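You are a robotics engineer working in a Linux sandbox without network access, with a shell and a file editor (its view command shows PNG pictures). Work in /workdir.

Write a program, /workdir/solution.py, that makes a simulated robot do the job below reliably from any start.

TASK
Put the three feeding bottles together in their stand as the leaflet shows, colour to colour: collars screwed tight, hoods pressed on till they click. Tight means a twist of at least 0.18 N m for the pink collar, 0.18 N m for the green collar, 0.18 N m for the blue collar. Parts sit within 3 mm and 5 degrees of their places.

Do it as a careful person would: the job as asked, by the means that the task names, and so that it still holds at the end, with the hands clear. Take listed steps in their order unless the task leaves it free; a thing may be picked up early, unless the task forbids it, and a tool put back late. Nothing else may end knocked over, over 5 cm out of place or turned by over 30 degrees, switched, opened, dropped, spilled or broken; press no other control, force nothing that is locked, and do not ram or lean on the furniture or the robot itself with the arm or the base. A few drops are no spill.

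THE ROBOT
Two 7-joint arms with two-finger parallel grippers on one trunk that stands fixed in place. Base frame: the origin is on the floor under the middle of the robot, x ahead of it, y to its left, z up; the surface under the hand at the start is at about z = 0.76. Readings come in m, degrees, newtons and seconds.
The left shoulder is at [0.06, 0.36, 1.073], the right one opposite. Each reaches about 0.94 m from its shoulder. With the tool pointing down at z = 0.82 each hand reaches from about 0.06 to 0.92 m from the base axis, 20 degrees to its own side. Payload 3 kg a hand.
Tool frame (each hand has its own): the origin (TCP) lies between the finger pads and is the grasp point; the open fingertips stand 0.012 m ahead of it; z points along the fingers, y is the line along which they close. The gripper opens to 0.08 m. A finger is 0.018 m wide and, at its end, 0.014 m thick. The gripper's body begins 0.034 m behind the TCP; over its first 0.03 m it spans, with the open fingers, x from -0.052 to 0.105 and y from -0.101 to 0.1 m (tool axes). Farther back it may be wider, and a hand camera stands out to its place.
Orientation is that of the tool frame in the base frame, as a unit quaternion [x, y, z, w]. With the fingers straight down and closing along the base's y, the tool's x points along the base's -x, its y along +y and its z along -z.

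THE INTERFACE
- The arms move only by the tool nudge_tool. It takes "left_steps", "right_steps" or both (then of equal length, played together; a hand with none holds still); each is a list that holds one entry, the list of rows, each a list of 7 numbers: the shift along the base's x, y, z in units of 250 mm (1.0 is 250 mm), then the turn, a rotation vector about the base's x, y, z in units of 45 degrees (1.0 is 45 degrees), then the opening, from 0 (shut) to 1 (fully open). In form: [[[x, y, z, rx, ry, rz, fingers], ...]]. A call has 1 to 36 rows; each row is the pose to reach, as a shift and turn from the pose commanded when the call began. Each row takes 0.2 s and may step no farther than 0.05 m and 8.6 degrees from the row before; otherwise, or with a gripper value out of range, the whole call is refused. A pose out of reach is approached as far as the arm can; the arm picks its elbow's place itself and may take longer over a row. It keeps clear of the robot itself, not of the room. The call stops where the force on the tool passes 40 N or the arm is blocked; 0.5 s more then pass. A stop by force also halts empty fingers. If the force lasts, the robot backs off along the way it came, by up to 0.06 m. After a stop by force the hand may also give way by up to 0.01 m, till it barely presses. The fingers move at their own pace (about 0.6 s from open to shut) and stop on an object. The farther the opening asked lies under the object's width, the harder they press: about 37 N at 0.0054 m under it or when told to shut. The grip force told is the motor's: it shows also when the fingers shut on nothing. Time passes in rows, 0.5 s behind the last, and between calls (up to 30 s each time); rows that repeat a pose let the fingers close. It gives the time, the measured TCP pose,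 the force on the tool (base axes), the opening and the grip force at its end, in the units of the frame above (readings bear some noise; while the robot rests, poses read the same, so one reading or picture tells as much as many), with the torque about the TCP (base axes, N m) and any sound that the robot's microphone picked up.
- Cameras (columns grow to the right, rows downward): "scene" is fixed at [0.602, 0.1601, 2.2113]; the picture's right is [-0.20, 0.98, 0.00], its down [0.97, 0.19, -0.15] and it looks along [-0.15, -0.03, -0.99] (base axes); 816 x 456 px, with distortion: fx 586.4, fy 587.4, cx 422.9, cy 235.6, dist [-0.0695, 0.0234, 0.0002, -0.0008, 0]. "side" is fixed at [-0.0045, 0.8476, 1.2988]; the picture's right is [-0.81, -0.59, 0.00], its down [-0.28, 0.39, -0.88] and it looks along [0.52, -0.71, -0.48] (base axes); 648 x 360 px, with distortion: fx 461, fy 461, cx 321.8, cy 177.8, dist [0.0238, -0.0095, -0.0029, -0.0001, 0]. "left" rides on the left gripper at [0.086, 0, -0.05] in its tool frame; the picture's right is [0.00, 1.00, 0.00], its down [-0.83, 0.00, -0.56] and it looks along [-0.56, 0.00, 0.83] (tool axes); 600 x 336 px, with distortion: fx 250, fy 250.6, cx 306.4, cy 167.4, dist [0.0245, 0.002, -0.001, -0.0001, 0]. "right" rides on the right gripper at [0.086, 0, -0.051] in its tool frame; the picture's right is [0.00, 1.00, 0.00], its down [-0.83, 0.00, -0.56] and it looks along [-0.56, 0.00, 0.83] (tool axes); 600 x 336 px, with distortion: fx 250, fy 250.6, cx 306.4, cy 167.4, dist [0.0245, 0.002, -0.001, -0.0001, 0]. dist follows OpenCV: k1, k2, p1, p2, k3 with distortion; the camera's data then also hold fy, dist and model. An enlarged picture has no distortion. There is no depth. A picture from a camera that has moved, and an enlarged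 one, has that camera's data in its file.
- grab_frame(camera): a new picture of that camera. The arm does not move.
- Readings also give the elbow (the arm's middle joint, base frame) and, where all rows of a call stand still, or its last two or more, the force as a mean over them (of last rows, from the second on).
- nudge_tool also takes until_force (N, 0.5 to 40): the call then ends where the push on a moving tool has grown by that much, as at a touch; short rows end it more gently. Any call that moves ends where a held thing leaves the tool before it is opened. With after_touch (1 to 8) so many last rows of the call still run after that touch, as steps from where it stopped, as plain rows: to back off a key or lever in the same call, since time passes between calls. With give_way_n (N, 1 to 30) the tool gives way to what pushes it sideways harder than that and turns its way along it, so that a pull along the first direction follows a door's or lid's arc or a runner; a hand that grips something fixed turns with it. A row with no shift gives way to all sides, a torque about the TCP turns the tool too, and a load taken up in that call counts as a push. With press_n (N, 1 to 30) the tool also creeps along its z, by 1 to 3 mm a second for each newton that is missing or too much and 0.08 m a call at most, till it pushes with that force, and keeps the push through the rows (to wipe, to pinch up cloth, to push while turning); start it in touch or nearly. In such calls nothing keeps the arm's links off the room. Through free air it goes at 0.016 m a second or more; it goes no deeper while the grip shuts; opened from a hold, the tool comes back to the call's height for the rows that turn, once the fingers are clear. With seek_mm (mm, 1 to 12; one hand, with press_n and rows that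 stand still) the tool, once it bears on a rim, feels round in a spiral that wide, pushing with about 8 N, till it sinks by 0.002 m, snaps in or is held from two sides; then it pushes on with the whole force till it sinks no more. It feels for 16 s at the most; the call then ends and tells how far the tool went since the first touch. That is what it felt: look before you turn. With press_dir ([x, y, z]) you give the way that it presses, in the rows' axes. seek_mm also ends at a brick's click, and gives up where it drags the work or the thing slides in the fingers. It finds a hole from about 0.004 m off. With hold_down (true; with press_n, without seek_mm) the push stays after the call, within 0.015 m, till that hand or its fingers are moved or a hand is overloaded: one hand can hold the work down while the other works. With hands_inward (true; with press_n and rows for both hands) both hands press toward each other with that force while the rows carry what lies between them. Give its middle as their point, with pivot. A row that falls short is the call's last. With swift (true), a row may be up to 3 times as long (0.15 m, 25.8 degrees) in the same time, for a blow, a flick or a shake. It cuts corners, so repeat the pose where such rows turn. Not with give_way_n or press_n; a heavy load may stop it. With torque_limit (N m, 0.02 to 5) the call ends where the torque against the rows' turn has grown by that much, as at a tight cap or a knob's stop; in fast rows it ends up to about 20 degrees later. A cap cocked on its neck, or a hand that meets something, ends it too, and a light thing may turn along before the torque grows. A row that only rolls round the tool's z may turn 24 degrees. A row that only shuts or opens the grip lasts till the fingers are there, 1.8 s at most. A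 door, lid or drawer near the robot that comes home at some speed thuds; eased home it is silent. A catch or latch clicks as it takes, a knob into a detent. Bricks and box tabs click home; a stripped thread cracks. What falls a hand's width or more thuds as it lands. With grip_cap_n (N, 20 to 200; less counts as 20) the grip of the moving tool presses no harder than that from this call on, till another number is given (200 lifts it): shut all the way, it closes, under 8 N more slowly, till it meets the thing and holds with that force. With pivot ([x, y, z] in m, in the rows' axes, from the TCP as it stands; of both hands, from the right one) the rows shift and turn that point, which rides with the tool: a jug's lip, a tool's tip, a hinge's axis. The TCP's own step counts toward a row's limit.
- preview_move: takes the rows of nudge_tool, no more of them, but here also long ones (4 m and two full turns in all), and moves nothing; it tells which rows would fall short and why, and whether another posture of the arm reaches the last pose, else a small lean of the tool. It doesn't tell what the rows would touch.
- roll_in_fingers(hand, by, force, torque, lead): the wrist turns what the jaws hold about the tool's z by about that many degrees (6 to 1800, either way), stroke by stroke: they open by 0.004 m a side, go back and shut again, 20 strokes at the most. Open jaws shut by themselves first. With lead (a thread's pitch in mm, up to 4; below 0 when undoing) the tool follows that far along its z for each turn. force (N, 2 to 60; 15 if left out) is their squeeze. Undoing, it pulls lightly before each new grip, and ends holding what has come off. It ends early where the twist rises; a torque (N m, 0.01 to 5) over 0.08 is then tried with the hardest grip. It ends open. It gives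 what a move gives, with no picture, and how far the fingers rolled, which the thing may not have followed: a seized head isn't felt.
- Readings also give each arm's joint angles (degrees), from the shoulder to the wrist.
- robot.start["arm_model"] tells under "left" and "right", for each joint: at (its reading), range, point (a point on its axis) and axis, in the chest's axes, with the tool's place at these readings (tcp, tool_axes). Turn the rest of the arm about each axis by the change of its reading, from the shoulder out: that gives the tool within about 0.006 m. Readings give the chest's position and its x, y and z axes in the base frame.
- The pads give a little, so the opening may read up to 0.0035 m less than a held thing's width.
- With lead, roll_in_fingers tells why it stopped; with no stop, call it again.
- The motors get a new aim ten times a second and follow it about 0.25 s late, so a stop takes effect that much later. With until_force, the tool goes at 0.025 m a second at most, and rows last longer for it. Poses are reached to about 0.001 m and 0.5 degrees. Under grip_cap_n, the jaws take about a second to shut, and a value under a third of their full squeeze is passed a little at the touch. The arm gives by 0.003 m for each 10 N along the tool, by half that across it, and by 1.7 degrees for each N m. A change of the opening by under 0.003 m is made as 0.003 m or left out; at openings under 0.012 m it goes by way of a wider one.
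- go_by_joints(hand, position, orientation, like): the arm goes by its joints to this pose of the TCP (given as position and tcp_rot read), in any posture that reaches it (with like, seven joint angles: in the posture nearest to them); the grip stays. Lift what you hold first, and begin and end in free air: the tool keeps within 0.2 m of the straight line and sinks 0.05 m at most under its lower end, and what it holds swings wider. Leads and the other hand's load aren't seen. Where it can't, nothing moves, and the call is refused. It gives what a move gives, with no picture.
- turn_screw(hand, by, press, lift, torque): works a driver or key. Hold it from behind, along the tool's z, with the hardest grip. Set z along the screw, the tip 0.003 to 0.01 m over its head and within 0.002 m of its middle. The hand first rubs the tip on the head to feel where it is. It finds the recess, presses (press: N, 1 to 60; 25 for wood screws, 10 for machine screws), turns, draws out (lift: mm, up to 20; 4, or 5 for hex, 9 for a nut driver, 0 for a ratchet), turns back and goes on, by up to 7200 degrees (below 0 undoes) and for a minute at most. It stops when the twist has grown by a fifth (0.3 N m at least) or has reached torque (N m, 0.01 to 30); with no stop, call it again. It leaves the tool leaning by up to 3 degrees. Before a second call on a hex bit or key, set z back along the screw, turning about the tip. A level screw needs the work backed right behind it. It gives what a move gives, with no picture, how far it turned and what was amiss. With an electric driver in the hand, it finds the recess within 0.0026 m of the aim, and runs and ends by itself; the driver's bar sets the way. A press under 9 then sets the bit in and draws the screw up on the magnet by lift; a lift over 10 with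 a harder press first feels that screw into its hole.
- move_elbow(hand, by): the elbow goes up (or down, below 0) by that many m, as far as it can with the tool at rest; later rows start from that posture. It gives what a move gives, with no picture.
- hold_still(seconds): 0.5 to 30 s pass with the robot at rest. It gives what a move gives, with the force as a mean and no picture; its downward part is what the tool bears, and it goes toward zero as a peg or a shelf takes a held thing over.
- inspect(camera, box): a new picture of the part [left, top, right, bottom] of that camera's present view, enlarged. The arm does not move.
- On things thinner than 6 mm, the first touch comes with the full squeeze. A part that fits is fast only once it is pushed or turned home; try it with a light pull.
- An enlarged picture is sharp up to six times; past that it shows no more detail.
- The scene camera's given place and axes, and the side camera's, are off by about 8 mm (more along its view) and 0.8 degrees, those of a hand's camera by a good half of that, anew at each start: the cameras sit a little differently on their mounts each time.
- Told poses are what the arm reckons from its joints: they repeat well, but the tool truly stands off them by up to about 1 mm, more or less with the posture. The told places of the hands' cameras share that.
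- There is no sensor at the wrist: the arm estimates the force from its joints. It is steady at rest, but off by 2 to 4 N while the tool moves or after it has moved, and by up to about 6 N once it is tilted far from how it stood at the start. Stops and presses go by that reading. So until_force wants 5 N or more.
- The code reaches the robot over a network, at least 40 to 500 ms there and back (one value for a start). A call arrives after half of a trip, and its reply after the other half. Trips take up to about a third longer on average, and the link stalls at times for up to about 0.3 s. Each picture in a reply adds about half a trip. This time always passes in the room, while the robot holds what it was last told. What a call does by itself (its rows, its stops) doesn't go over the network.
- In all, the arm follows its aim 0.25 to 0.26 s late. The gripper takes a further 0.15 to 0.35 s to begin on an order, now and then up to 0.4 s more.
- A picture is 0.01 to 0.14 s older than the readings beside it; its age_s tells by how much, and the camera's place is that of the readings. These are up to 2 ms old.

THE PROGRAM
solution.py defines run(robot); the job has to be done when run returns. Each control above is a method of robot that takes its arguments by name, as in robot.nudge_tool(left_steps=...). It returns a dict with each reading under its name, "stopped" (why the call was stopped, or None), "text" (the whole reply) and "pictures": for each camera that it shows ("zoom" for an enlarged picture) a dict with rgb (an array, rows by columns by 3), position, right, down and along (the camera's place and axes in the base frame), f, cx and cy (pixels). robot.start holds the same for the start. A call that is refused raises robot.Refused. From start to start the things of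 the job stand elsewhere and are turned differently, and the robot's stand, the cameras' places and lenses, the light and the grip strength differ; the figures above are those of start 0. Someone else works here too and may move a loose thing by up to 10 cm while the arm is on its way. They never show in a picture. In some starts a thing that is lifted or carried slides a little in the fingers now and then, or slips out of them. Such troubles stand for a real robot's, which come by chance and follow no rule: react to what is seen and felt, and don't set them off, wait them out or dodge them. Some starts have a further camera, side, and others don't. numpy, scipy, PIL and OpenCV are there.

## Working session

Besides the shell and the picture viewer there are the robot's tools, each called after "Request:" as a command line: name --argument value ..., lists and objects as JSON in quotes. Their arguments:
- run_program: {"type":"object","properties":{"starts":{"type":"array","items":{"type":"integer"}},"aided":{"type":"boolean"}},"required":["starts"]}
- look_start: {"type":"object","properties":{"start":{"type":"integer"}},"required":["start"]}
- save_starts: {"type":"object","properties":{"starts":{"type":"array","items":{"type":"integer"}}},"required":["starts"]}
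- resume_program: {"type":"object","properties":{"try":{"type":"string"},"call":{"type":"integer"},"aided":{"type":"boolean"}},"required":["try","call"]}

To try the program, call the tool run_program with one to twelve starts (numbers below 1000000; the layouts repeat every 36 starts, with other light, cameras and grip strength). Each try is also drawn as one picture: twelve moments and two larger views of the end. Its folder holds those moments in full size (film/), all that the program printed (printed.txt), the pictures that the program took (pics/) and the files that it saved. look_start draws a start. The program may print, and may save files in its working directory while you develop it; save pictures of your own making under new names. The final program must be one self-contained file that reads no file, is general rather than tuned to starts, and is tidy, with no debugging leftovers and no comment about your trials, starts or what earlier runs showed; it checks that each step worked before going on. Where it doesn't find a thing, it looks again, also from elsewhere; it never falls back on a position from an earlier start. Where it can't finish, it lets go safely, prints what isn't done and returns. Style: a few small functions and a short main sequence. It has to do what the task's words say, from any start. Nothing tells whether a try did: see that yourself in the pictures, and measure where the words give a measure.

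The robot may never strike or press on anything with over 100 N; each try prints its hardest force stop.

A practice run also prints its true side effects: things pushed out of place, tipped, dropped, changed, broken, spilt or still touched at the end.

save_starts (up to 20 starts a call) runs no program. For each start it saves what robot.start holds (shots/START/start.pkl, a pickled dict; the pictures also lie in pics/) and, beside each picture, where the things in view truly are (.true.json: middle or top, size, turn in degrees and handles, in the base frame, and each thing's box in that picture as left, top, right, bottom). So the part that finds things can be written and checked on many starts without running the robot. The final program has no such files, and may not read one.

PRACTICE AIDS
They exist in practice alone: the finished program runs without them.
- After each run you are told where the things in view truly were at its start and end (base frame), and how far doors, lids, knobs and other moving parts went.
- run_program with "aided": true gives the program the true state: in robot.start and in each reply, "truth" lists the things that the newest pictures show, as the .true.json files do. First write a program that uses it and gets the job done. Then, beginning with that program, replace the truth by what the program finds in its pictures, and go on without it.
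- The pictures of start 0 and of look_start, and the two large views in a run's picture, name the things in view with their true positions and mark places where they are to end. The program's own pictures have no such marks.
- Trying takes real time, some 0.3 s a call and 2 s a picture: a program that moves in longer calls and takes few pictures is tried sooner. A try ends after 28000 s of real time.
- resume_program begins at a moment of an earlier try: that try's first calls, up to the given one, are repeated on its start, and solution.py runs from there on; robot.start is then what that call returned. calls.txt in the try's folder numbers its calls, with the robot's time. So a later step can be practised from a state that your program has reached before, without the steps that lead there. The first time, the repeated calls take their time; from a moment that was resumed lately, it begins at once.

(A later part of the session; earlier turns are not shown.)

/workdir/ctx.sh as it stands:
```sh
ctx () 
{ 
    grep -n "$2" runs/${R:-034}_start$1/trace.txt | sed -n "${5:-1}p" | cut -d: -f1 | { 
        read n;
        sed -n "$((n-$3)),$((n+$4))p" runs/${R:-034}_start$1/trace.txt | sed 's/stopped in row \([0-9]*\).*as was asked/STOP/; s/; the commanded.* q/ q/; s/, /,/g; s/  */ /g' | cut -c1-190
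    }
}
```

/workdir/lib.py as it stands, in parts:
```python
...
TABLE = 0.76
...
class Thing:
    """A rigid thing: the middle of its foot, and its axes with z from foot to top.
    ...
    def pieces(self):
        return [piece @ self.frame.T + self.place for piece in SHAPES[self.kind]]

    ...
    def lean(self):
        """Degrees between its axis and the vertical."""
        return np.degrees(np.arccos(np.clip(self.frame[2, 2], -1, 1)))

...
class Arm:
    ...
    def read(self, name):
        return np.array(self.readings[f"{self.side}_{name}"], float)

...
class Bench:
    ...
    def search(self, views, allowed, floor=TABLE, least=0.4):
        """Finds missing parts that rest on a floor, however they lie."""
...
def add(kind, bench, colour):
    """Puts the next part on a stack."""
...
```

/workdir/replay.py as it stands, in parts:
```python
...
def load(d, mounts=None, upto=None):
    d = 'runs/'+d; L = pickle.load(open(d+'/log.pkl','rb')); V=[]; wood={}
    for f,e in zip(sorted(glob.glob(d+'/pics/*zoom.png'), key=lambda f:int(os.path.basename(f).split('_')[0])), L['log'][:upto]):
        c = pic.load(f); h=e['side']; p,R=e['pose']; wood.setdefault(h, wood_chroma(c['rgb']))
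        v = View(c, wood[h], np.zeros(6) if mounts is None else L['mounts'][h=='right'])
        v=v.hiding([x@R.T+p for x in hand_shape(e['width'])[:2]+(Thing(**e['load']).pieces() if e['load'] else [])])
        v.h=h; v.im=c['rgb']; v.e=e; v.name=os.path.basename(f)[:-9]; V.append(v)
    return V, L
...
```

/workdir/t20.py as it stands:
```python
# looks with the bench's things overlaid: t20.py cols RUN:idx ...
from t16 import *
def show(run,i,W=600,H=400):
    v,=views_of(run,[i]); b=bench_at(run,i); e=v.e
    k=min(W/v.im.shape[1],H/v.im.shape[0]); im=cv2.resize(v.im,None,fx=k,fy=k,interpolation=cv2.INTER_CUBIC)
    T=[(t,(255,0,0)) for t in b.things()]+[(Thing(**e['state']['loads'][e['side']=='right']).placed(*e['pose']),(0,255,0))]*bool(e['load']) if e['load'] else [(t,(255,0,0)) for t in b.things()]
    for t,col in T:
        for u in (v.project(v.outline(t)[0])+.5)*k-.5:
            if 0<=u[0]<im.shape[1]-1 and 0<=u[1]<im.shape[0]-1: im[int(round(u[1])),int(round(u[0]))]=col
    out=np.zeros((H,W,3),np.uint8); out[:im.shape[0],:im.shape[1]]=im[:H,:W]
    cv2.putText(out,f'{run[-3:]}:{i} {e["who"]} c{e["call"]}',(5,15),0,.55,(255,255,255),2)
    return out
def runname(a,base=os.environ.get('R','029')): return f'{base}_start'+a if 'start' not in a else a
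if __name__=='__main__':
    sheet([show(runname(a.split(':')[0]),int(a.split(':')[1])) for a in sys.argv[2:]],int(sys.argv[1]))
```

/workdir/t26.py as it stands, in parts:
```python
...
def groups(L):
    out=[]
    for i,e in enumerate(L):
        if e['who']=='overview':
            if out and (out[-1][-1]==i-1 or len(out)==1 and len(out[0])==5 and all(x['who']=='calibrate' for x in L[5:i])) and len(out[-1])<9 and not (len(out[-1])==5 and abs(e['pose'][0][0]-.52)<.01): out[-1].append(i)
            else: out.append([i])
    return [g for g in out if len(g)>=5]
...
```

```bash
cd /workdir; . ./ctx.sh; R=039 ctx 90 "slipped out" 8 1 | cut -c1-170 | grep -v "seen_top\|revised\|check_load"; echo ...; for n in 1 2 3; do R=039 ctx 90 "fingers missed" 14 0 $n | cut -c1-170 | grep -v "seen_top\|revised\|check_load"; echo; done
```

```text
 154 261.8 l jaws [0.7108,0.4267,0.777] F [0.2,-0.2,-1.1] Tz 0.13 w 0.007 q [-8,44,1,98,12,42,-123]
 155 262.9 l rise [0.7104,0.4267,0.8068] F [-0.5,0.2,-0.5] Tz 0.09 w 0.007 q [-8,41,1,99,11,45,-122]
 156 262.9 look 40 left pick
 156 262.9 == lay_down left
 157 272.5 l rise [0.7104,0.4268,0.8126] F [0.2,0.9,-0.5] Tz -0.04 w 0.007 q [-8,40,1,99,11,45,-122]
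 158 274.3 l rise [0.7111,0.4269,0.8532] F [-0.1,1.2,-0.5] Tz 0.05 w 0.007 q [-8,36,1,99,11,49,-122]
 159 275.9 l rise [0.7109,0.4263,0.9069] F [0.5,-0.1,-0.9] Tz 0.1 w 0.0 stopped in row 3 (left hand): the held thing left the tool q [-8,31,1,99,10,54,-120]
 159 275.9 !! the tube slipped out of the fingers
 159 275.9 == recover
...
 173 294.6 == add tube pink
 173 294.6 == pick left tube cost 3.7 open 0.034
 174 305.0 l go [0.6768,0.4199,0.9832] F [0.2,-0.2,0.6] Tz -0.04 w 0.018 q [-10,27,-2,94,23,78,-135]
 175 305.0 look 46 left confirm
 176 306.5 l jaws [0.6768,0.4201,0.9834] F [0.6,0.0,0.1] Tz -0.05 w 0.0341 q [-10,27,-2,94,23,78,-135]
 177 308.9 l pick [0.6762,0.4202,0.8388] F [-0.7,1.7,-1.4] Tz 0.01 w 0.0341 q [-11,38,0,97,24,63,-140]
 178 308.9 look 47 left pick
 178 308.9 fit pick tube moved [-5.7,9.9,-1.3] turned 13.5 match 0.41 [0.6633,0.4234,0.7784]
 178 308.9 fit pick tube moved [-4.4,4.0,0.0] turned 6.6 match 0.47 [0.659,0.4274,0.7784]
 179 310.4 l pick [0.6629,0.4359,0.8241] F [1.0,-0.3,-1.2] Tz -0.06 w 0.0341 q [-12,35,-1,106,33,53,-132]
 180 312.9 l pick [0.6633,0.4353,0.7839] F [0.6,-0.7,0.7] Tz 0.16 w 0.0341 q [-12,40,-1,104,35,50,-135]
 181 315.1 l jaws [0.6634,0.4353,0.7837] F [-0.5,0.3,-1.3] Tz 0.21 w 0.0 q [-11,40,-1,104,35,50,-135]
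 181 315.1 !! the fingers missed the tube

 204 347.8 == add tube pink
 204 347.8 == pick left tube cost 3.9 open 0.034
 205 356.7 r park [0.3799,-0.3103,1.1702] F [0.2,0.6,-0.3] Tz 0.05 w 0.0625 q [8,-36,0,137,2,89,8]
 206 360.3 l go [0.6897,0.4285,0.9902] F [-1.3,1.1,-0.3] Tz 0.14 w 0.018 q [-12,29,0,89,22,80,-134]
 207 360.3 look 57 left confirm
 208 361.8 l jaws [0.6898,0.4285,0.9898] F [-0.9,1.1,0.0] Tz 0.15 w 0.0341 q [-12,29,0,89,21,80,-134]
 209 364.1 l pick [0.6896,0.4291,0.8445] F [0.4,-1.0,-0.7] Tz 0.02 w 0.0341 q [-13,40,2,93,22,65,-139]
 210 364.1 look 58 left pick
 210 364.1 fit pick tube moved [-2.4,9.3,-7.8] turned 9.3 match 0.42 [0.6653,0.4215,0.7772]
 210 364.1 fit pick tube moved [-7.1,4.2,0.0] turned 9.0 match 0.49 [0.6582,0.4256,0.7772]
 211 365.6 l pick [0.6741,0.449,0.8235] F [0.7,-1.2,0.1] Tz -0.11 w 0.0341 q [-15,38,1,102,31,55,-132]
 212 368.2 l pick [0.6736,0.4484,0.7829] F [0.5,-0.3,-0.5] Tz 0.0 w 0.0341 q [-14,42,0,100,32,52,-134]
 213 370.1 l jaws [0.6736,0.4484,0.783] F [0.5,-0.4,-0.5] Tz 0.0 w 0.0 q [-14,42,0,100,32,52,-134]
 213 370.1 !! the fingers missed the tube

 236 404.1 == add tube pink
 236 404.1 == pick left tube cost 3.9 open 0.034
 237 414.4 r park [0.3805,-0.3095,1.1707] F [-0.6,-0.8,0.1] Tz 0.09 w 0.0625 q [8,-36,0,136,1,90,8]
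 238 417.9 l go [0.6803,0.4215,0.9893] F [0.7,-0.2,-0.4] Tz 0.14 w 0.018 q [-13,27,2,92,21,78,-134]
 239 417.9 look 68 left confirm
 240 419.3 l jaws [0.6802,0.4216,0.9893] F [0.7,-0.1,-0.3] Tz 0.14 w 0.0341 q [-13,27,2,92,21,78,-134]
 241 421.7 l pick [0.6801,0.4214,0.8445] F [0.1,0.2,-1.3] Tz 0.09 w 0.0341 q [-12,39,1,96,23,64,-140]
 242 421.7 look 69 left pick
 242 421.7 fit pick tube moved [-3.5,9.7,-6.0] turned 11.2 match 0.40 [0.6643,0.4215,0.7788]
 242 421.7 fit pick tube moved [-5.8,4.9,0.0] turned 8.4 match 0.49 [0.6584,0.4264,0.7788]
 243 423.2 l pick [0.6665,0.4402,0.8249] F [-1.2,-0.4,-0.4] Tz 0.11 w 0.0341 q [-14,36,0,104,31,54,-132]
 244 425.7 l pick [0.6668,0.439,0.7846] F [-0.5,1.2,-1.7] Tz 0.16 w 0.0341 q [-14,41,1,103,32,51,-133]
 245 427.7 l jaws [0.6667,0.4391,0.7846] F [-0.4,0.4,-1.5] Tz 0.19 w 0.0 q [-14,41,2,103,32,51,-134]
 245 427.7 !! the fingers missed the tube
```

```bash
cd /workdir; grep "look" runs/039_start90/trace.txt | sed -n '41,60p' | awk '{printf "%s:%s(%s %s) ", $1,$4,$5,$6}'; R=039 python3 t20.py 3 90:40 90:42 90:41 90:46 90:47 90:55; cat t26.py t16.py
```

```text
156:40(left pick) 165:41(left overview) 167:42(left overview) 169:43(right overview) 171:44(right overview) 173:45(right overview) 175:46(left confirm) 178:47(left pick) 187:48(left overview) 189:49(left overview) 191:50(right overview) 193:51(right overview) 195:52(right overview) 197:53(left overview) 199:54(left overview) 202:55(right overview) 204:56(right overview) 207:57(left confirm) 210:58(left pick) 219:59(left overview) # replay all surveys of runs with the present code
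from t16 import *
def groups(L):
    out=[]
    for i,e in enumerate(L):
        if e['who']=='overview':
            if out and (out[-1][-1]==i-1 or len(out)==1 and len(out[0])==5 and all(x['who']=='calibrate' for x in L[5:i])) and len(out[-1])<9 and not (len(out[-1])==5 and abs(e['pose'][0][0]-.52)<.01): out[-1].append(i)
            else: out.append([i])
    return [g for g in out if len(g)>=5]
def brief(p): return '%s%s(%d,%d,%d)%d°%.2f'%(p.colour[0]*(p.colour in COLOURS),p.kind[:2],*(p.middle()*1000-[0,0,760]),p.lean(),p.match)
def replay_survey(run,idx,first=False):
    V=views_of(run,idx); b=bench_at(run,idx[0] if not first else 11); t0=time.time()
    before=[len(s)-1 for s in b.stacks.values()]; b.note_furniture(V[:5]); tops=[]
    for st in b.stacks.values():
        if st[1:]: t=seen_top(st,V[:5]); tops.append('%.2f/%.0f'%(t.match,1000*np.linalg.norm((t.middle()-st[0].place)[:2])))
        else: tops.append('abs%.2f'%seen_top(st+[seated('bottle',st)],V).match)
    b.loose=[]; [b.note_stack(c,V[:5]) for c in COLOURS]; b.note_parts(V)
    if b.missing(): b.note_perched(V)
    odd=[brief(p) for p in b.loose if p.match<.6 or p.kind!='tube' and p.lean()>20 or np.vstack(p.pieces())[:,2].min()>TABLE+.005]
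    print(run[-2:],idx[0],len(idx),before,[len(s)-1 for s in b.stacks.values()],*tops,{c:round(t.lean()) for c,t in b.leaning.items()} or '',b.gone or '',*odd,list(b.missing()) or '','%.0fs'%(time.time()-t0),flush=True)
    return b,V
if __name__=='__main__':
  for a in sys.argv[1:]:
    s,_,ks=a.partition(':'); run=os.environ.get('R','029')+'_start'+s; G=groups(pickle.load(open(f'runs/{run}/log.pkl','rb'))['log'])
    for k in eval(ks+',') if ks else range(len(G)):
        if k<len(G): replay_survey(run,G[k],k==0)
# surveys of a run: match of stack landmarks (present) and of absent ones; note_parts
from replay import *
import replay
def views_of(run, idx):
    d='runs/'+run; L=pickle.load(open(d+'/log.pkl','rb')); fs=sorted(glob.glob(d+'/pics/*zoom.png'), key=lambda f:int(os.path.basename(f).split('_')[0])); V=[]
    for i in idx:
        e=L['log'][i]; k=e['side']=='right'; c=pic.load(fs[i]); p,R=e['pose']
        v=View(c,e['state']['woods'][k],L['mounts'][k]).hiding([x@R.T+p for x in hand_shape(e['width'])[:2]+(Thing(**e['load']).pieces() if e['load'] else [])]); v.im=c['rgb']; v.e=e; V.append(v)
    return V
def surveys(run):
    L=pickle.load(open('runs/'+run+'/log.pkl','rb')); o=[i for i,e in enumerate(L['log']) if e['who']=='overview']
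    return [o[k:k+5] for k in range(0,len(o),5)]
if __name__=='__main__':
  run=sys.argv[1]
  for k in map(int,sys.argv[2:]):
    idx=surveys(run)[k]; V=views_of(run,idx); b=bench_at(run,idx[-1]+(k==0)*7); t0=time.time()
    for a in b.arms: a.load=None
    b.note_furniture(V); print('survey',k,idx[0],[r.place[:2].round(4).tolist() for r in b.rings()], round(b.rings()[0].match,2))
    for c,st in b.stacks.items():
        print(' ',c,len(st)-1,'top %.2f'%fit([landmark_of(st)],V)[0].match, end='; ')
        while st[1:] and fit([landmark_of(st)],V)[0].match<.2: st.pop()
        if len(st)<6:
            kind=KINDS[len(st)-1]; nxt=Thing(kind,{"tube": "purple", "teat": "amber"}.get(kind, c),np.append(st[0].place[:2],TABLE+HANDLING[kind].seat),np.eye(3))
            print('absent',kind,'%.2f'%fit([landmark_of(st+[nxt])],V)[0].match,'perched %.2f'%fit([replace(nxt,kind='flange' if kind=='tube' else kind,place=nxt.place+.005*UP)],V,FLOATS,.015)[0].match)
    b.note_parts(V); b.note_perched(V)
    print('  ',[(str(p),p.middle().round(3).tolist(),round(p.lean()),round(p.match,2)) for p in b.loose], dict(b.missing()), [b.stage(c) for c in COLOURS], round(time.time()-t0,1))
```

View /workdir/v/a.png

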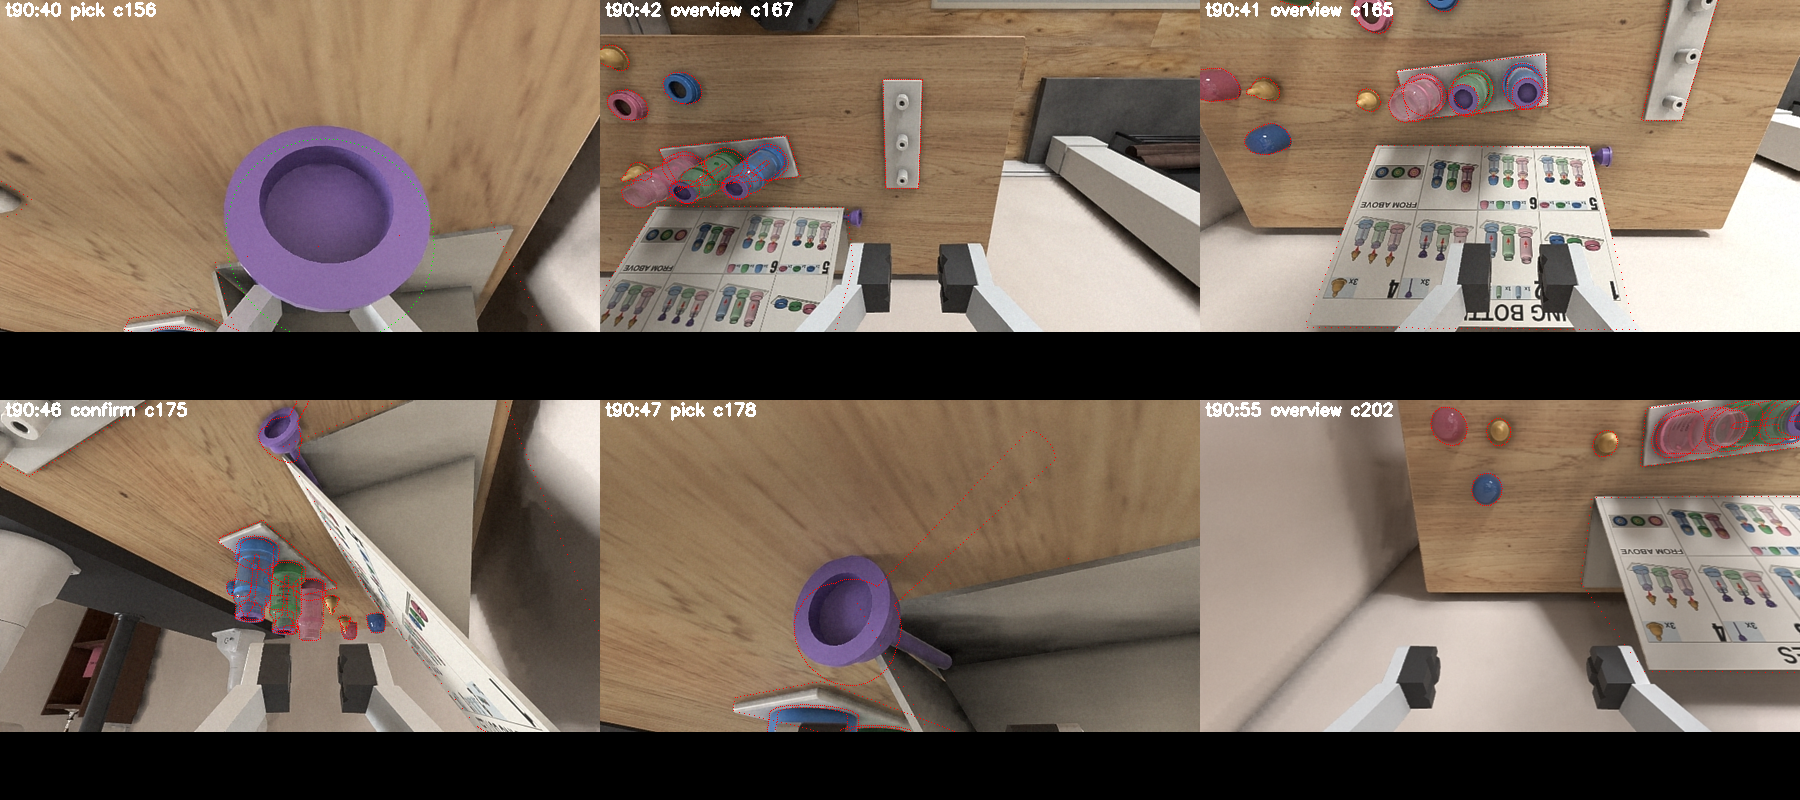

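```bash
cd /workdir; . ./ctx.sh; for s in 85 89 93; do R=039 ctx $s "does not go home" 17 0 | cut -c1-165 | grep -v "seen_top\|revised" | sed 's/ q \[.*//'; grep "fit calibrate" runs/039_start$s/trace.txt | cut -c1-140; python3 -c "
import pickle,numpy as np
L=pickle.load(open('runs/039_start$s/log.pkl','rb')); print([ (m*1000).round(1).tolist() for m in L['mounts']])"; echo; done
```

```text
 34 84.1 == line_up left blue
 35 86.8 l carry [0.4648,0.2571,0.9019] F [-0.2,0.1,-0.1] Tz -0.04 w 0.0398
 36 88.2 l rise [0.465,0.2572,0.9446] F [-2.3,0.3,0.8] Tz -0.34 w 0.0398
 37 91.5 l carry [0.4699,0.0338,0.9441] F [-0.4,1.4,0.2] Tz -0.08 w 0.0398
 38 93.3 l rise [0.4704,0.034,1.0194] F [-0.2,-0.2,0.1] Tz -0.19 w 0.0398
 39 94.8 l carry [0.4705,0.004,1.0192] F [1.4,-0.8,-0.1] Tz -0.03 w 0.0398
 40 96.5 l go [0.471,0.0047,0.9394] F [-1.3,0.5,0.6] Tz -0.03 w 0.0398
 41 96.5 look 13 left confirm
 42 96.5 look 14 left line_up
 42 96.5 fit note_top blue ring moved [0.2,1.2,0.0] turned 0.0 match 0.96 [0.4711,0.0056,0.781]
 42 96.5 fit check_load blue bottle moved [0.0,-1.0,1.4] turned 0.0 match 0.64 [0.0,-0.001,0.0584]
 43 98.9 l line_up [0.4707,0.0051,0.9125] F [-0.1,-0.4,0.1] Tz -0.18 w 0.0398
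 43 98.9 == lower left
 44 100.6 l touch [0.4706,0.0052,0.9023] F [-0.6,1.5,0.1] Tz -0.07 w 0.0398 STOP; the c
 45 100.6 look 15 left lower
 45 100.6 fit check_load blue bottle moved [0.0,-1.1,1.3] turned 0.0 match 0.61 [0.0,-0.0011,0.0583]
 46 118.4 l press {'press_n': 10,'seek_mm': 5} [0.4686,0.0097,0.9017] F [1.5,-1.1,5.9] Tz -0.05 -0.07 w 0.0394
 46 118.4 !! the blue bottle does not go home
  18   31.2    fit calibrate blue ring moved [3.8, -1.1, 0.0] turned 0.0 match 0.99 [0.4703, 0.0041, 0.781]
  18   31.2    fit calibrate blue ring moved [-0.0, -0.0, 0.0] turned 0.0 match 0.99 [0.4703, 0.0041, 0.781]
  25   44.4    fit calibrate blue ring moved [0.9, 0.7, 0.0] turned 0.0 match 0.98 [0.4712, 0.0048, 0.781]
  25   44.4    fit calibrate blue ring moved [-0.0, 0.0, 0.0] turned 0.0 match 0.98 [0.4712, 0.0048, 0.781]
[[-1.7, -0.2, -2.9, -1.9, 2.0, 5.9], [4.0, 3.0, -1.3, -1.4, -10.8, 1.7]]

 35 76.7 r rise [0.4596,0.2735,0.9022] F [0.6,0.6,-0.7] Tz -0.17 w 0.04
 35 76.7 == line_up right blue
 36 80.0 r carry [0.5143,0.1929,0.9021] F [-0.8,1.2,-0.5] Tz 0.12 w 0.04
 37 81.2 r rise [0.514,0.1932,0.9444] F [-0.3,0.3,-0.2] Tz -0.03 w 0.04
 38 83.8 r carry [0.5914,0.2041,0.944] F [-0.6,0.0,-0.1] Tz 0.01 w 0.04
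 39 86.6 r carry [0.6432,0.0053,0.9453] F [-0.1,0.8,-0.7] Tz 0.1 w 0.04
 40 88.3 r go [0.6432,0.0055,0.9396] F [0.3,0.6,0.1] Tz 0.17 w 0.04
 41 88.3 look 13 right confirm
 42 88.3 look 14 right line_up
 42 88.3 fit note_top blue ring moved [-0.3,0.7,0.0] turned 0.0 match 0.98 [0.6427,0.0058,0.781]
 42 88.3 fit check_load blue bottle moved [0.0,0.6,0.3] turned 0.0 match 0.47 [0.0,0.0006,0.0573]
 43 89.7 r line_up [0.6428,0.0059,0.9118] F [-0.3,0.9,-1.6] Tz -0.03 w 0.04
 43 89.7 == lower right
 44 91.2 r touch [0.6436,0.0063,0.9024] F [1.8,0.2,-0.9] Tz -0.07 w 0.04 STOP; the
 45 91.2 look 15 right lower
 45 91.2 fit check_load blue bottle moved [0.0,1.2,-0.1] turned 0.0 match 0.44 [0.0,0.0012,0.0569]
 46 108.4 r press {'press_n': 10,'seek_mm': 5} [0.6448,0.0121,0.9017] F [0.3,0.7,6.1] Tz 0.03 0.06 w 0.0397
 46 108.4 !! the blue bottle does not go home
  18   27.4    fit calibrate blue ring moved [-2.3, -3.3, 0.0] turned 0.0 match 0.99 [0.6431, 0.0057, 0.781]
  18   27.4    fit calibrate blue ring moved [0.0, -0.0, 0.0] turned 0.0 match 0.99 [0.6431, 0.0057, 0.781]
  25   39.3    fit calibrate blue ring moved [0.2, -1.8, 0.0] turned 0.0 match 0.99 [0.6433, 0.004, 0.781]
  25   39.3    fit calibrate blue ring moved [0.0, 0.0, 0.0] turned 0.0 match 0.99 [0.6433, 0.004, 0.781]
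[[3.9, -3.9, -8.0, 2.0, 7.0, -1.8], [2.3, -0.6, 1.8, 1.8, -6.1, -3.7]]

 53 99.2 == line_up left blue
 54 103.7 l carry [0.5142,0.3676,0.9015] F [0.7,-0.7,0.4] Tz -0.17 w 0.0398
 55 104.8 l rise [0.5139,0.368,0.9445] F [1.3,0.3,0.6] Tz 0.04 w 0.0398
 56 107.6 l rise [0.5138,0.3676,1.0194] F [1.3,0.2,0.9] Tz -0.13 w 0.0398
 57 111.7 l carry [0.4655,0.1371,1.0193] F [1.2,-0.1,0.2] Tz -0.06 w 0.0398
 58 112.9 l carry [0.4709,0.1079,1.0195] F [1.4,0.6,0.6] Tz -0.01 w 0.0398
 59 115.8 l go [0.501,-0.0936,0.9401] F [0.6,0.0,-0.2] Tz -0.03 w 0.0398
 60 115.8 look 21 left confirm
 61 115.8 look 22 left line_up
 61 115.8 fit note_top blue ring moved [-1.6,0.1,0.0] turned 0.0 match 0.99 [0.4987,-0.0942,0.781]
 61 115.8 fit check_load blue bottle moved [0.0,-1.2,0.5] turned 0.0 match 0.55 [0.0,-0.0012,0.0575]
 62 117.4 l line_up [0.4984,-0.0944,0.9115] F [-0.2,1.0,0.7] Tz 0.11 w 0.0398
 62 117.4 == lower left
 63 118.7 l touch [0.4988,-0.0944,0.9023] F [1.1,0.7,2.0] Tz -0.12 w 0.0398 STOP; the c
 64 118.7 look 23 left lower
 64 118.7 fit check_load blue bottle moved [0.0,-1.3,0.5] turned 0.0 match 0.51 [0.0,-0.0013,0.0575]
 65 136.0 l press {'press_n': 10,'seek_mm': 5} [0.4956,-0.0955,0.9019] F [0.9,-0.5,8.9] Tz 0.03 -0.07 w 0.0394
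 65 136.0 !! the blue bottle does not go home
  18   24.6    fit calibrate blue ring moved [4.9, -11.8, 0.0] turned 0.0 match 0.65 [0.5456, -0.0416, 0.781]
  18   24.6    fit calibrate blue ring moved [0.0, 0.0, 0.0] turned 0.0 match 0.65 [0.5456, -0.0416, 0.781]
  37   52.0    fit calibrate blue ring moved [-3.3, 5.5, 0.0] turned 0.0 match 0.99 [0.5007, -0.0936, 0.781]
  37   52.0    fit calibrate blue ring moved [-0.0, 0.0, 0.0] turned 0.0 match 0.99 [0.5007, -0.0936, 0.781]
  44   63.2    fit calibrate blue ring moved [-1.7, -1.1, 0.0] turned 0.0 match 0.98 [0.499, -0.0947, 0.781]
  44   63.2    fit calibrate blue ring moved [-0.0, -0.0, 0.0] turned 0.0 match 0.98 [0.499, -0.0947, 0.781]
[[-1.5, -1.5, -4.8, -6.7, -3.1, 4.2], [0.0, -1.4, -8.0, -0.7, 7.6, -3.6]]
```

```bash
cd /workdir; cat > t45.py <<'E'
import re,glob,numpy as np,pickle
from collections import Counter
C=Counter()
for f in sorted(glob.glob('runs/03[4689]_*/trace.txt')):
    L=open(f).read().split('\n'); cur=None
    for i,l in enumerate(L):
        m=re.search(r'== add (\w+) (\w+)',l)
        if m: cur=m.groups()
        if '== lower' in l and cur and cur[0]=='bottle':
            z=float(re.search(r'touch +\[.*?, .*?, (.*?)\]',L[i+1])[1]); C[cur[1],z>.893]+=1
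            if z>.893:
                seek=[x for x in L[i+2:i+7] if 'seek_mm' in x]
                a=np.array(eval(re.search(r'\[.*?\]',L[i+1])[0])); 
                b=np.array(eval(re.search(r'\} (\[.*?\])',seek[0])[1])) if seek else a
                print(f[5:18],cur[1],l.split()[-1],a,((b-a)*1000).round(1),re.search(r'q \[.*',L[i+1])[0] if 'q [' in L[i+1] else '')
print(C)
E
python3 t45.py; R=039 python3 t20.py 3 85:14 89:14 93:22 85:15 89:15 93:23
```

```text
Traceback (most recent call last):
  File "/workdir/t45.py", line 10, in <module>
    z=float(re.search(r'touch +\[.*?, .*?, (.*?)\]',L[i+1])[1]); C[cur[1],z>.893]+=1
            ~~~~~~~~~~~~~~~~~~~~~~~~~~~~~~~~~~~~~~~~~~~~~~~^^^
TypeError: 'NoneType' object is not subscriptable
```

View /workdir/v/a.png

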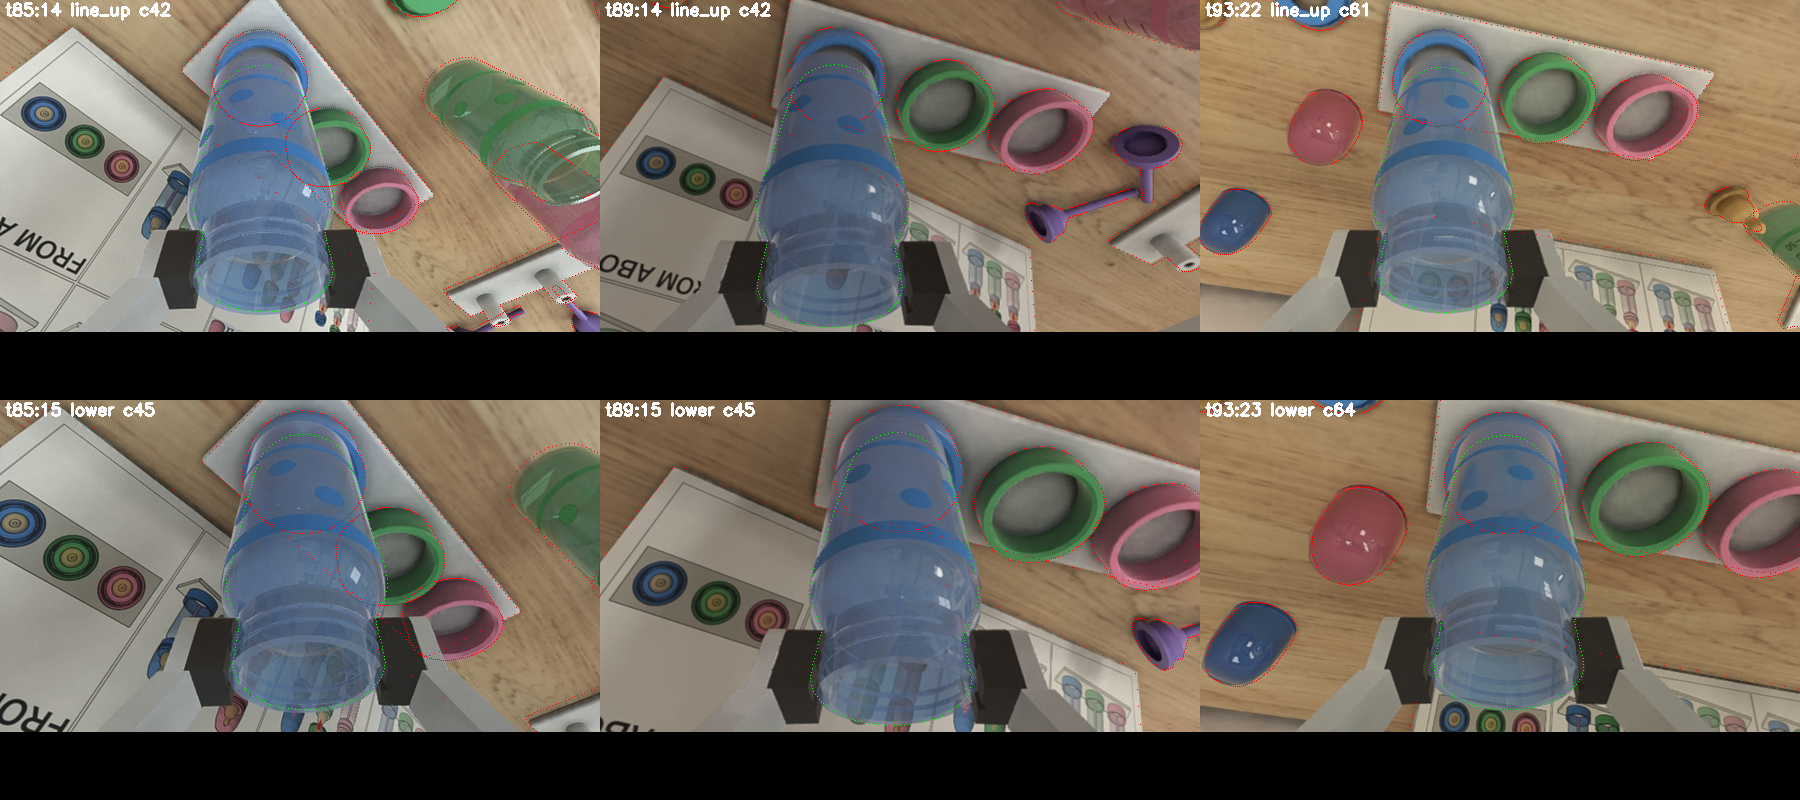

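```bash
cd /workdir; sed -i "s/z=float(re.search(r'touch +\\\\\[.\*?, .\*?, (.\*?)\\\\\]',L\[i+1\])\[1\])/z=float(re.search(r'\\\\[.*?, .*?, (.*?)\\\\]',L[i+1])[1])/" t45.py; python3 t45.py 2>&1 | tail -32; for s in 85 89 93; do grep "look.*line_up" runs/039_start$s/trace.txt | head -4 | awk '{printf "%s ", $4}'; echo; done
```

```text
036_start1013 blue right [0.4846 0.0654 0.9203] [-2.7 -4.6  0.7] q [44, 21, 2, 112, -1, 50, 0]
038_start72/t blue left [0.5719 0.0436 0.9024] [  6.1   0.2 -19.6] q [31, 22, 0, 115, 3, 44, 59]
038_start73/t blue left [0.5446 0.0994 0.903 ] [  2.    0.2 -20.9] q [28, 16, 1, 124, -2, 45, -15]
038_start74/t blue left [0.5732 0.0595 0.9028] [  0.6   4.  -19.6] q [29, 21, 0, 117, 3, 42, 88]
039_start85/t blue left [0.4706 0.0052 0.9023] [-2.   4.5 -0.6] q [39, 14, 2, 128, 4, 38, 82]
039_start87/t pink left [0.3195 0.0394 0.8986] [ -4.5   2.3 -16.6] q [49, -4, 2, 154, 0, 31, -39]
039_start89/t blue right [0.6436 0.0063 0.9024] [ 1.2  5.8 -0.7] q [32, 36, 1, 92, 0, 54, 2]
039_start93/t blue left [ 0.4988 -0.0944  0.9023] [-3.2 -1.1 -0.4] q [45, 26, 0, 108, 3, 47, 58]
Counter({('green', False): 44, ('pink', False): 44, ('blue', False): 41, ('blue', True): 7, ('pink', True): 1})
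14 26 31 36 
14 39 44 49 
22 34 39 44 
```

```bash
cd /workdir; R=039 python3 t20.py 3 85:26 89:39 93:34 85:31 89:44 93:39; . ./ctx.sh; R=039 ctx 89 "== pick" 0 14 | cut -c1-170;  R=039 ctx 85 "== pick" 0 14 | cut -c1-170
```

```text
 25 39.3 == pick right blue bottle cost 0.2 open 0.062
 26 63.6 l park [0.3701,0.5006,1.1701] F [0.4,-0.2,-1.2] Tz 0.12 w 0.08 q [-22,-34,0,135,-4,88,-22]
 27 66.7 r go [0.4592,0.2737,1.0738] F [0.7,-0.3,-0.8] Tz 0.07 w 0.08 q [56,37,2,66,0,74,0]
 28 66.7 look 11 right confirm
 29 68.2 r jaws [0.4593,0.2736,1.0739] F [0.3,-0.3,-0.9] Tz 0.07 w 0.0621 q [56,37,2,66,0,74,0]
 30 70.5 r pick [0.4589,0.2725,0.9287] F [-0.4,-0.7,0.2] Tz 0.05 w 0.0621 q [56,42,2,78,0,56,0]
 31 70.5 look 12 right pick
 31 70.5 fit pick blue bottle moved [2.6,1.5,-1.5] turned 2.2 match 0.76 [0.4625,0.2783,0.8175]
 31 70.5 fit pick blue bottle moved [-0.2,0.2,0.0] turned 0.4 match 0.76 [0.4623,0.2785,0.8175]
 32 71.6 r pick [0.46,0.2741,0.9125] F [-0.3,0.6,-0.5] Tz 0.1 w 0.0621 q [56,44,3,78,0,54,-2]
 33 74.2 r pick [0.4598,0.2737,0.8723] F [-0.2,-0.7,0.0] Tz 0.04 w 0.0621 q [55,47,3,79,-1,50,-3]
 34 75.5 r jaws [0.4598,0.2737,0.8724] F [0.1,-0.6,0.0] Tz 0.06 w 0.04 q [55,47,3,79,-1,50,-3]
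 35 76.7 r rise [0.4596,0.2735,0.9022] F [0.6,0.6,-0.7] Tz -0.17 w 0.04 q [55,44,3,79,-1,53,-3]
 35 76.7 == line_up right blue
 36 80.0 r carry [0.5143,0.1929,0.9021] F [-0.8,1.2,-0.5] Tz 0.12 w 0.04 q [49,38,1,90,2,49,-11]
 25 44.4 == pick left blue bottle cost 0.2 open 0.062
 26 71.6 l go [0.464,0.2734,1.0727] F [1.3,1.1,-0.3] Tz -0.16 w 0.08 q [13,-23,0,142,-3,61,73]
 27 71.6 look 11 left confirm
 28 73.9 l jaws [0.464,0.2729,1.0725] F [1.4,1.2,-0.4] Tz -0.16 w 0.0619 q [13,-23,0,142,-3,61,73]
 29 76.5 l pick [0.4637,0.2737,0.9272] F [-1.6,0.5,2.2] Tz -0.19 w 0.0619 q [11,-8,2,152,-5,37,75]
 30 76.5 look 12 left pick
 30 76.5 fit pick blue bottle moved [2.6,1.0,-0.8] turned 2.7 match 0.77 [0.4667,0.2772,0.8169]
 30 76.5 fit pick blue bottle moved [-0.1,0.1,0.0] turned 0.1 match 0.75 [0.4667,0.2773,0.8169]
 31 78.3 l pick [0.4641,0.2729,0.9121] F [0.2,1.2,0.5] Tz -0.03 w 0.0619 q [11,-6,2,153,-6,34,77]
 32 81.1 l pick [0.4645,0.2727,0.872] F [-0.2,2.1,-0.4] Tz 0.01 w 0.0619 q [11,0,2,153,-6,27,78]
 33 82.7 l jaws [0.4645,0.2726,0.872] F [-0.1,2.0,-0.4] Tz 0.01 w 0.0398 q [11,0,2,153,-6,27,78]
 34 84.1 l rise [0.4645,0.2729,0.9023] F [-0.6,0.6,0.0] Tz -0.29 w 0.0398 q [11,-5,2,153,-5,32,77]
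 34 84.1 == line_up left blue
 35 86.8 l carry [0.4648,0.2571,0.9019] F [-0.2,0.1,-0.1] Tz -0.04 w 0.0398 q [12,-4,3,152,-5,32,79]
 36 88.2 l rise [0.465,0.2572,0.9446] F [-2.3,0.3,0.8] Tz -0.34 w 0.0398 q [12,-10,3,151,-4,40,78]
```

View /workdir/v/a.png

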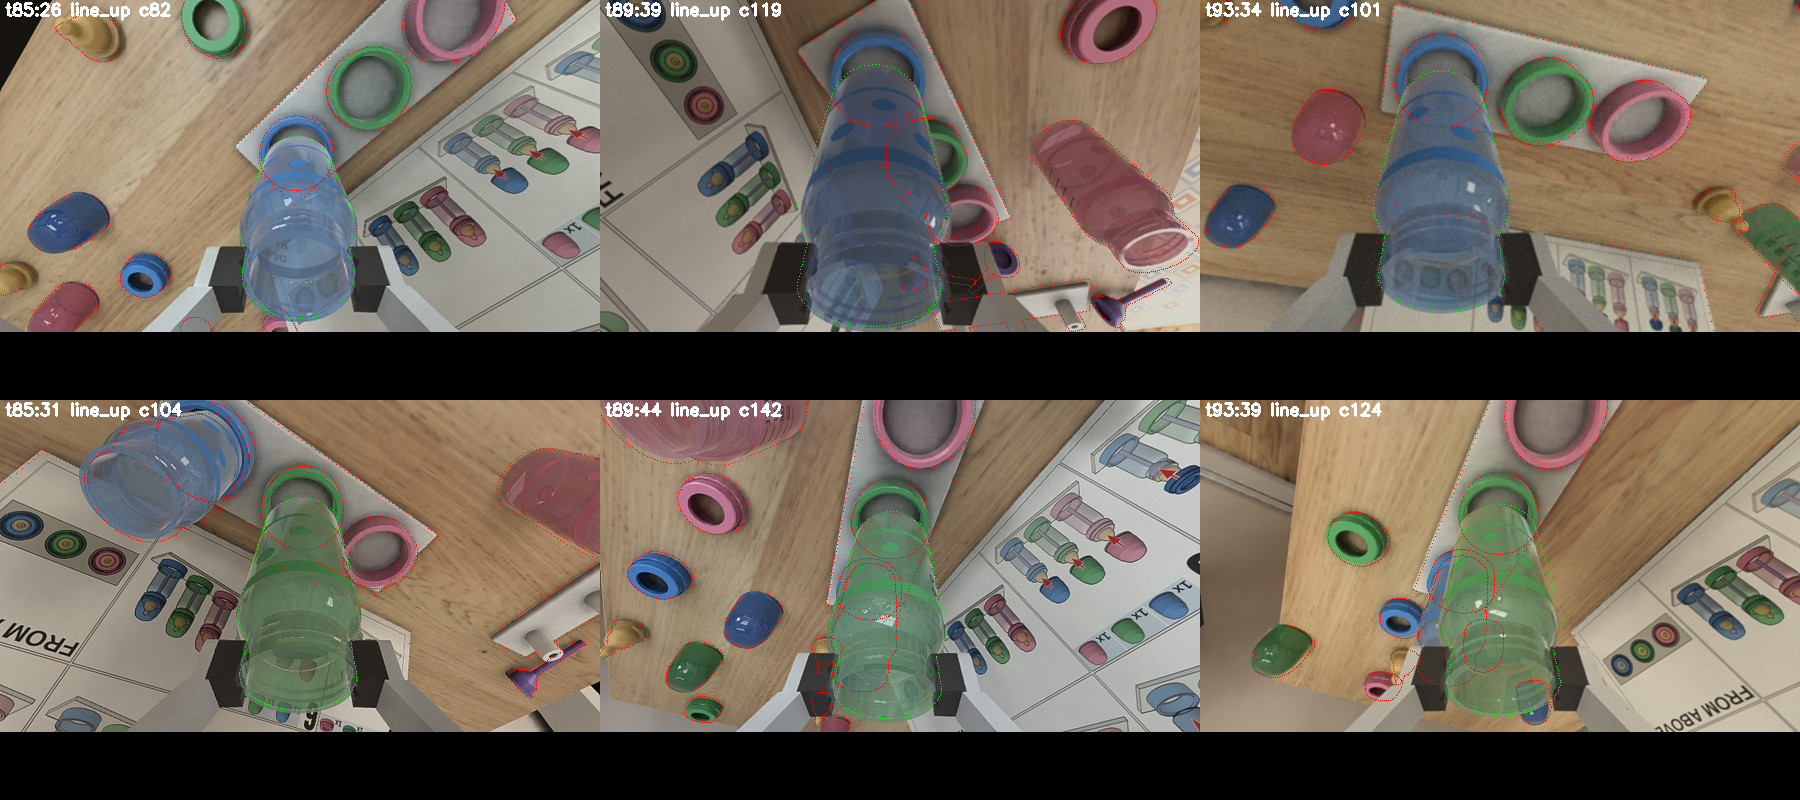

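```bash
cd /workdir; cat > t46.py <<'E'
import re,glob,numpy as np,pickle
from lib import *
for f in sorted(glob.glob('runs/03[4689]_*/log.pkl')):
    L=pickle.load(open(f,'rb')); seen=set(); out=[]
    for e in L['log']:
        for d in e['state']['loose']:
            t=Thing(**d); key=(t.kind,t.colour,*np.round(t.place[:2]*50))
            if t.kind!='tube' and (.3<t.lean()<30 or 150<t.lean()<179.7) and key not in seen:
                seen.add(key); out.append('%s%s@%d %.1f° z%.1f m%.2f'%(t.colour[0],t.kind[:2],e['call'],t.lean(),1000*(np.vstack(t.pieces())[:,2].min()-TABLE),t.match))
    if out: print(f[5:-8],'; '.join(out))
E
python3 t46.py
```

```text
036_start1008 bbo@27 2.3° z3.9 m0.85
036_start1010 bbo@36 3.1° z1.4 m0.76
036_start1011 bbo@27 2.9° z0.0 m0.70; bco@465 5.2° z3.3 m0.90
036_start1012 ate@345 1.2° z124.7 m0.92
036_start1013 bbo@700 9.1° z34.3 m0.55
036_start1015 gbo@28 2.2° z3.9 m0.88; bho@798 4.0° z125.0 m0.98; bbo@817 0.8° z57.0 m0.84
036_start1016 bbo@27 3.4° z-0.1 m0.80; ate@327 0.6° z123.7 m0.96
038_start72 bbo@27 2.7° z1.6 m0.74
038_start73 bbo@52 2.4° z2.0 m0.75
038_start74 bbo@27 3.2° z1.9 m0.84
039_start85 bbo@27 3.1° z-0.7 m0.75
039_start87 bho@28 4.3° z-0.2 m0.84
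039_start89 pbo@28 1.0° z2.5 m0.87; bbo@28 4.2° z0.1 m0.77
039_start91 gbo@27 1.8° z3.3 m0.86
039_start93 bbo@46 2.9° z3.4 m0.80; gbo@88 2.2° z3.1 m0.86
039_start95 pbo@28 1.6° z5.6 m0.90
```

```bash
cd /workdir; . ./ctx.sh; grep -B3 -A3 "REFUSED" runs/039_start95/trace.txt | sed 's/, /,/g; s/  */ /g; s/F \[.*\] Tz [^ ]* //; s/\(0\.[0-9][0-9][0-9]\)[0-9]*/\1/g' | cut -c1-150 | grep -v "seen_top\|revised\|fit " | head -60; R=039 ctx 85 "no hand can get" 6 0 | cut -c1-150
```

```text
 474 967.7 == hold_bottle right cost 2.6 open 0.072 blue bottle
 475 975.6 r go [0.340,0.077,1.0407] w 0.065 q [139,21,-83,117,5,71,43]
 476 977.5 r go [0.321,0.095,0.934] w 0.065 q [146,47,-81,131,33,45,37]
 476 977.5 REFUSED it found no way there; nothing moved [0.385,0.032,0.967] [153.0,75.0,-80.0,145.0,65.0,20.0,29.0]
 476 977.5 r go [0.321,0.095,0.934] w 0.065 q [146,47,-81,131,33,45,37]
 476 977.5 REFUSED it found no way there; nothing moved [0.351,0.071,0.927] [149.0,61.0,-81.0,138.0,49.0,32.0,33.0]
 476 977.5 r go [0.321,0.095,0.934] w 0.065 q [146,47,-81,131,33,45,37]
 477 979.7 r go [0.335,0.085,0.925] w 0.065 q [147,53,-81,135,40,38,36]
 477 979.7 REFUSED it found no way there; nothing moved [0.351,0.071,0.927] [149.0,61.0,-81.0,138.0,49.0,32.0,33.0]
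 477 979.7 r go [0.335,0.085,0.925] w 0.065 q [147,53,-81,135,40,38,36]
 477 979.7 == recover
 478 981.7 r back_off [0.315,0.089,0.960] w 0.065 q [153,52,-87,135,37,43,38]
--
 493 1008.1 == hold_bottle right cost 2.6 open 0.072 blue bottle
 494 1019.1 r go [0.419,-0.195,0.874] w 0.065 q [78,18,-55,135,20,67,16]
 495 1022.4 r go [0.385,0.033,1.2299] w 0.065 q [156,71,-117,134,37,43,26]
 495 1022.4 REFUSED it found no way there; nothing moved [0.385,0.033,0.967] [153.0,75.0,-80.0,145.0,65.0,20.0,29.0]
 495 1022.4 r go [0.385,0.033,1.2299] w 0.065 q [156,71,-117,134,37,43,26]
 495 1022.4 REFUSED it found no way there; nothing moved [0.388,0.061,1.0921445356564465] [154.0,73.0,-98.0,139.0,51.0,31.0,28.0]
 495 1022.4 r go [0.385,0.033,1.2299] w 0.065 q [156,71,-117,134,37,43,26]
 496 1024.9 r go [0.387,0.055,1.1607] w 0.065 q [156,72,-108,137,43,37,27]
 496 1024.9 REFUSED it found no way there; nothing moved [0.388,0.061,1.0921445356564465] [154.0,73.0,-98.0,139.0,51.0,31.0,28.0]
 496 1024.9 r go [0.387,0.055,1.1607] w 0.065 q [156,72,-108,137,43,37,27]
 496 1024.9 REFUSED it found no way there; nothing moved [0.388,0.060,1.126280528898766] [155.0,73.0,-103.0,138.0,47.0,34.0,28.0]
 496 1024.9 r go [0.387,0.055,1.1607] w 0.065 q [156,72,-108,137,43,37,27]
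 496 1024.9 == recover
 497 1029.2 r park [0.402,-0.162,0.864] w 0.065 q [79,17,-51,137,20,63,19]
--
 518 1073.2 r go [0.386,0.087,1.2294] w 0.065 q [98,21,-56,75,12,111,42]
 519 1075.6 r go [0.316,0.160,0.908] w 0.065 q [124,45,-66,110,35,64,37]
 520 1077.3 r go [0.346,0.102,0.869] w 0.065 q [138,58,-72,128,47,40,35]
 520 1077.3 REFUSED it found no way there; nothing moved [0.385,0.033,0.967] [153.0,76.0,-80.0,145.0,65.0,20.0,29.0]
 520 1077.3 r go [0.346,0.102,0.869] w 0.065 q [138,58,-72,128,47,40,35]
 520 1077.3 REFUSED it found no way there; nothing moved [0.370,0.067,0.900] [145.0,67.0,-76.0,136.0,56.0,30.0,32.0]
 520 1077.3 r go [0.346,0.102,0.869] w 0.065 q [138,58,-72,128,47,40,35]
 520 1077.3 == recover
 521 1079.7 r back_off [0.330,0.108,0.906] w 0.065 q [143,56,-77,128,43,44,37]
 325 615.1 r line_up [0.4749,0.0907,0.9509] F [-0.1,0.5,0.3] Tz 0.06 w 0.0513 q [45,19,3,112,-1,49,-177]
 325 615.1 == lower right
 326 618.7 r touch [0.4754,0.0913,0.8966] F [-1.6,-0.6,0.2] Tz -0.02 w 0.0513 STOP; the q [44,24,4,113,-2,43,-176]
 327 620.3 r jaws [0.4754,0.0913,0.8965] F [-1.6,-0.4,-0.9] Tz -0.02 w 0.0663 q [44,24,4,113,-2,43,-176]
 328 622.2 r rise [0.4749,0.0909,0.9766] F [-1.6,1.1,-0.9] Tz -0.08 w 0.0663 q [43,17,5,111,-2,52,-177]
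 328 622.2 == add collar pink
 328 622.2 !! no hand can get at the pink collar
```

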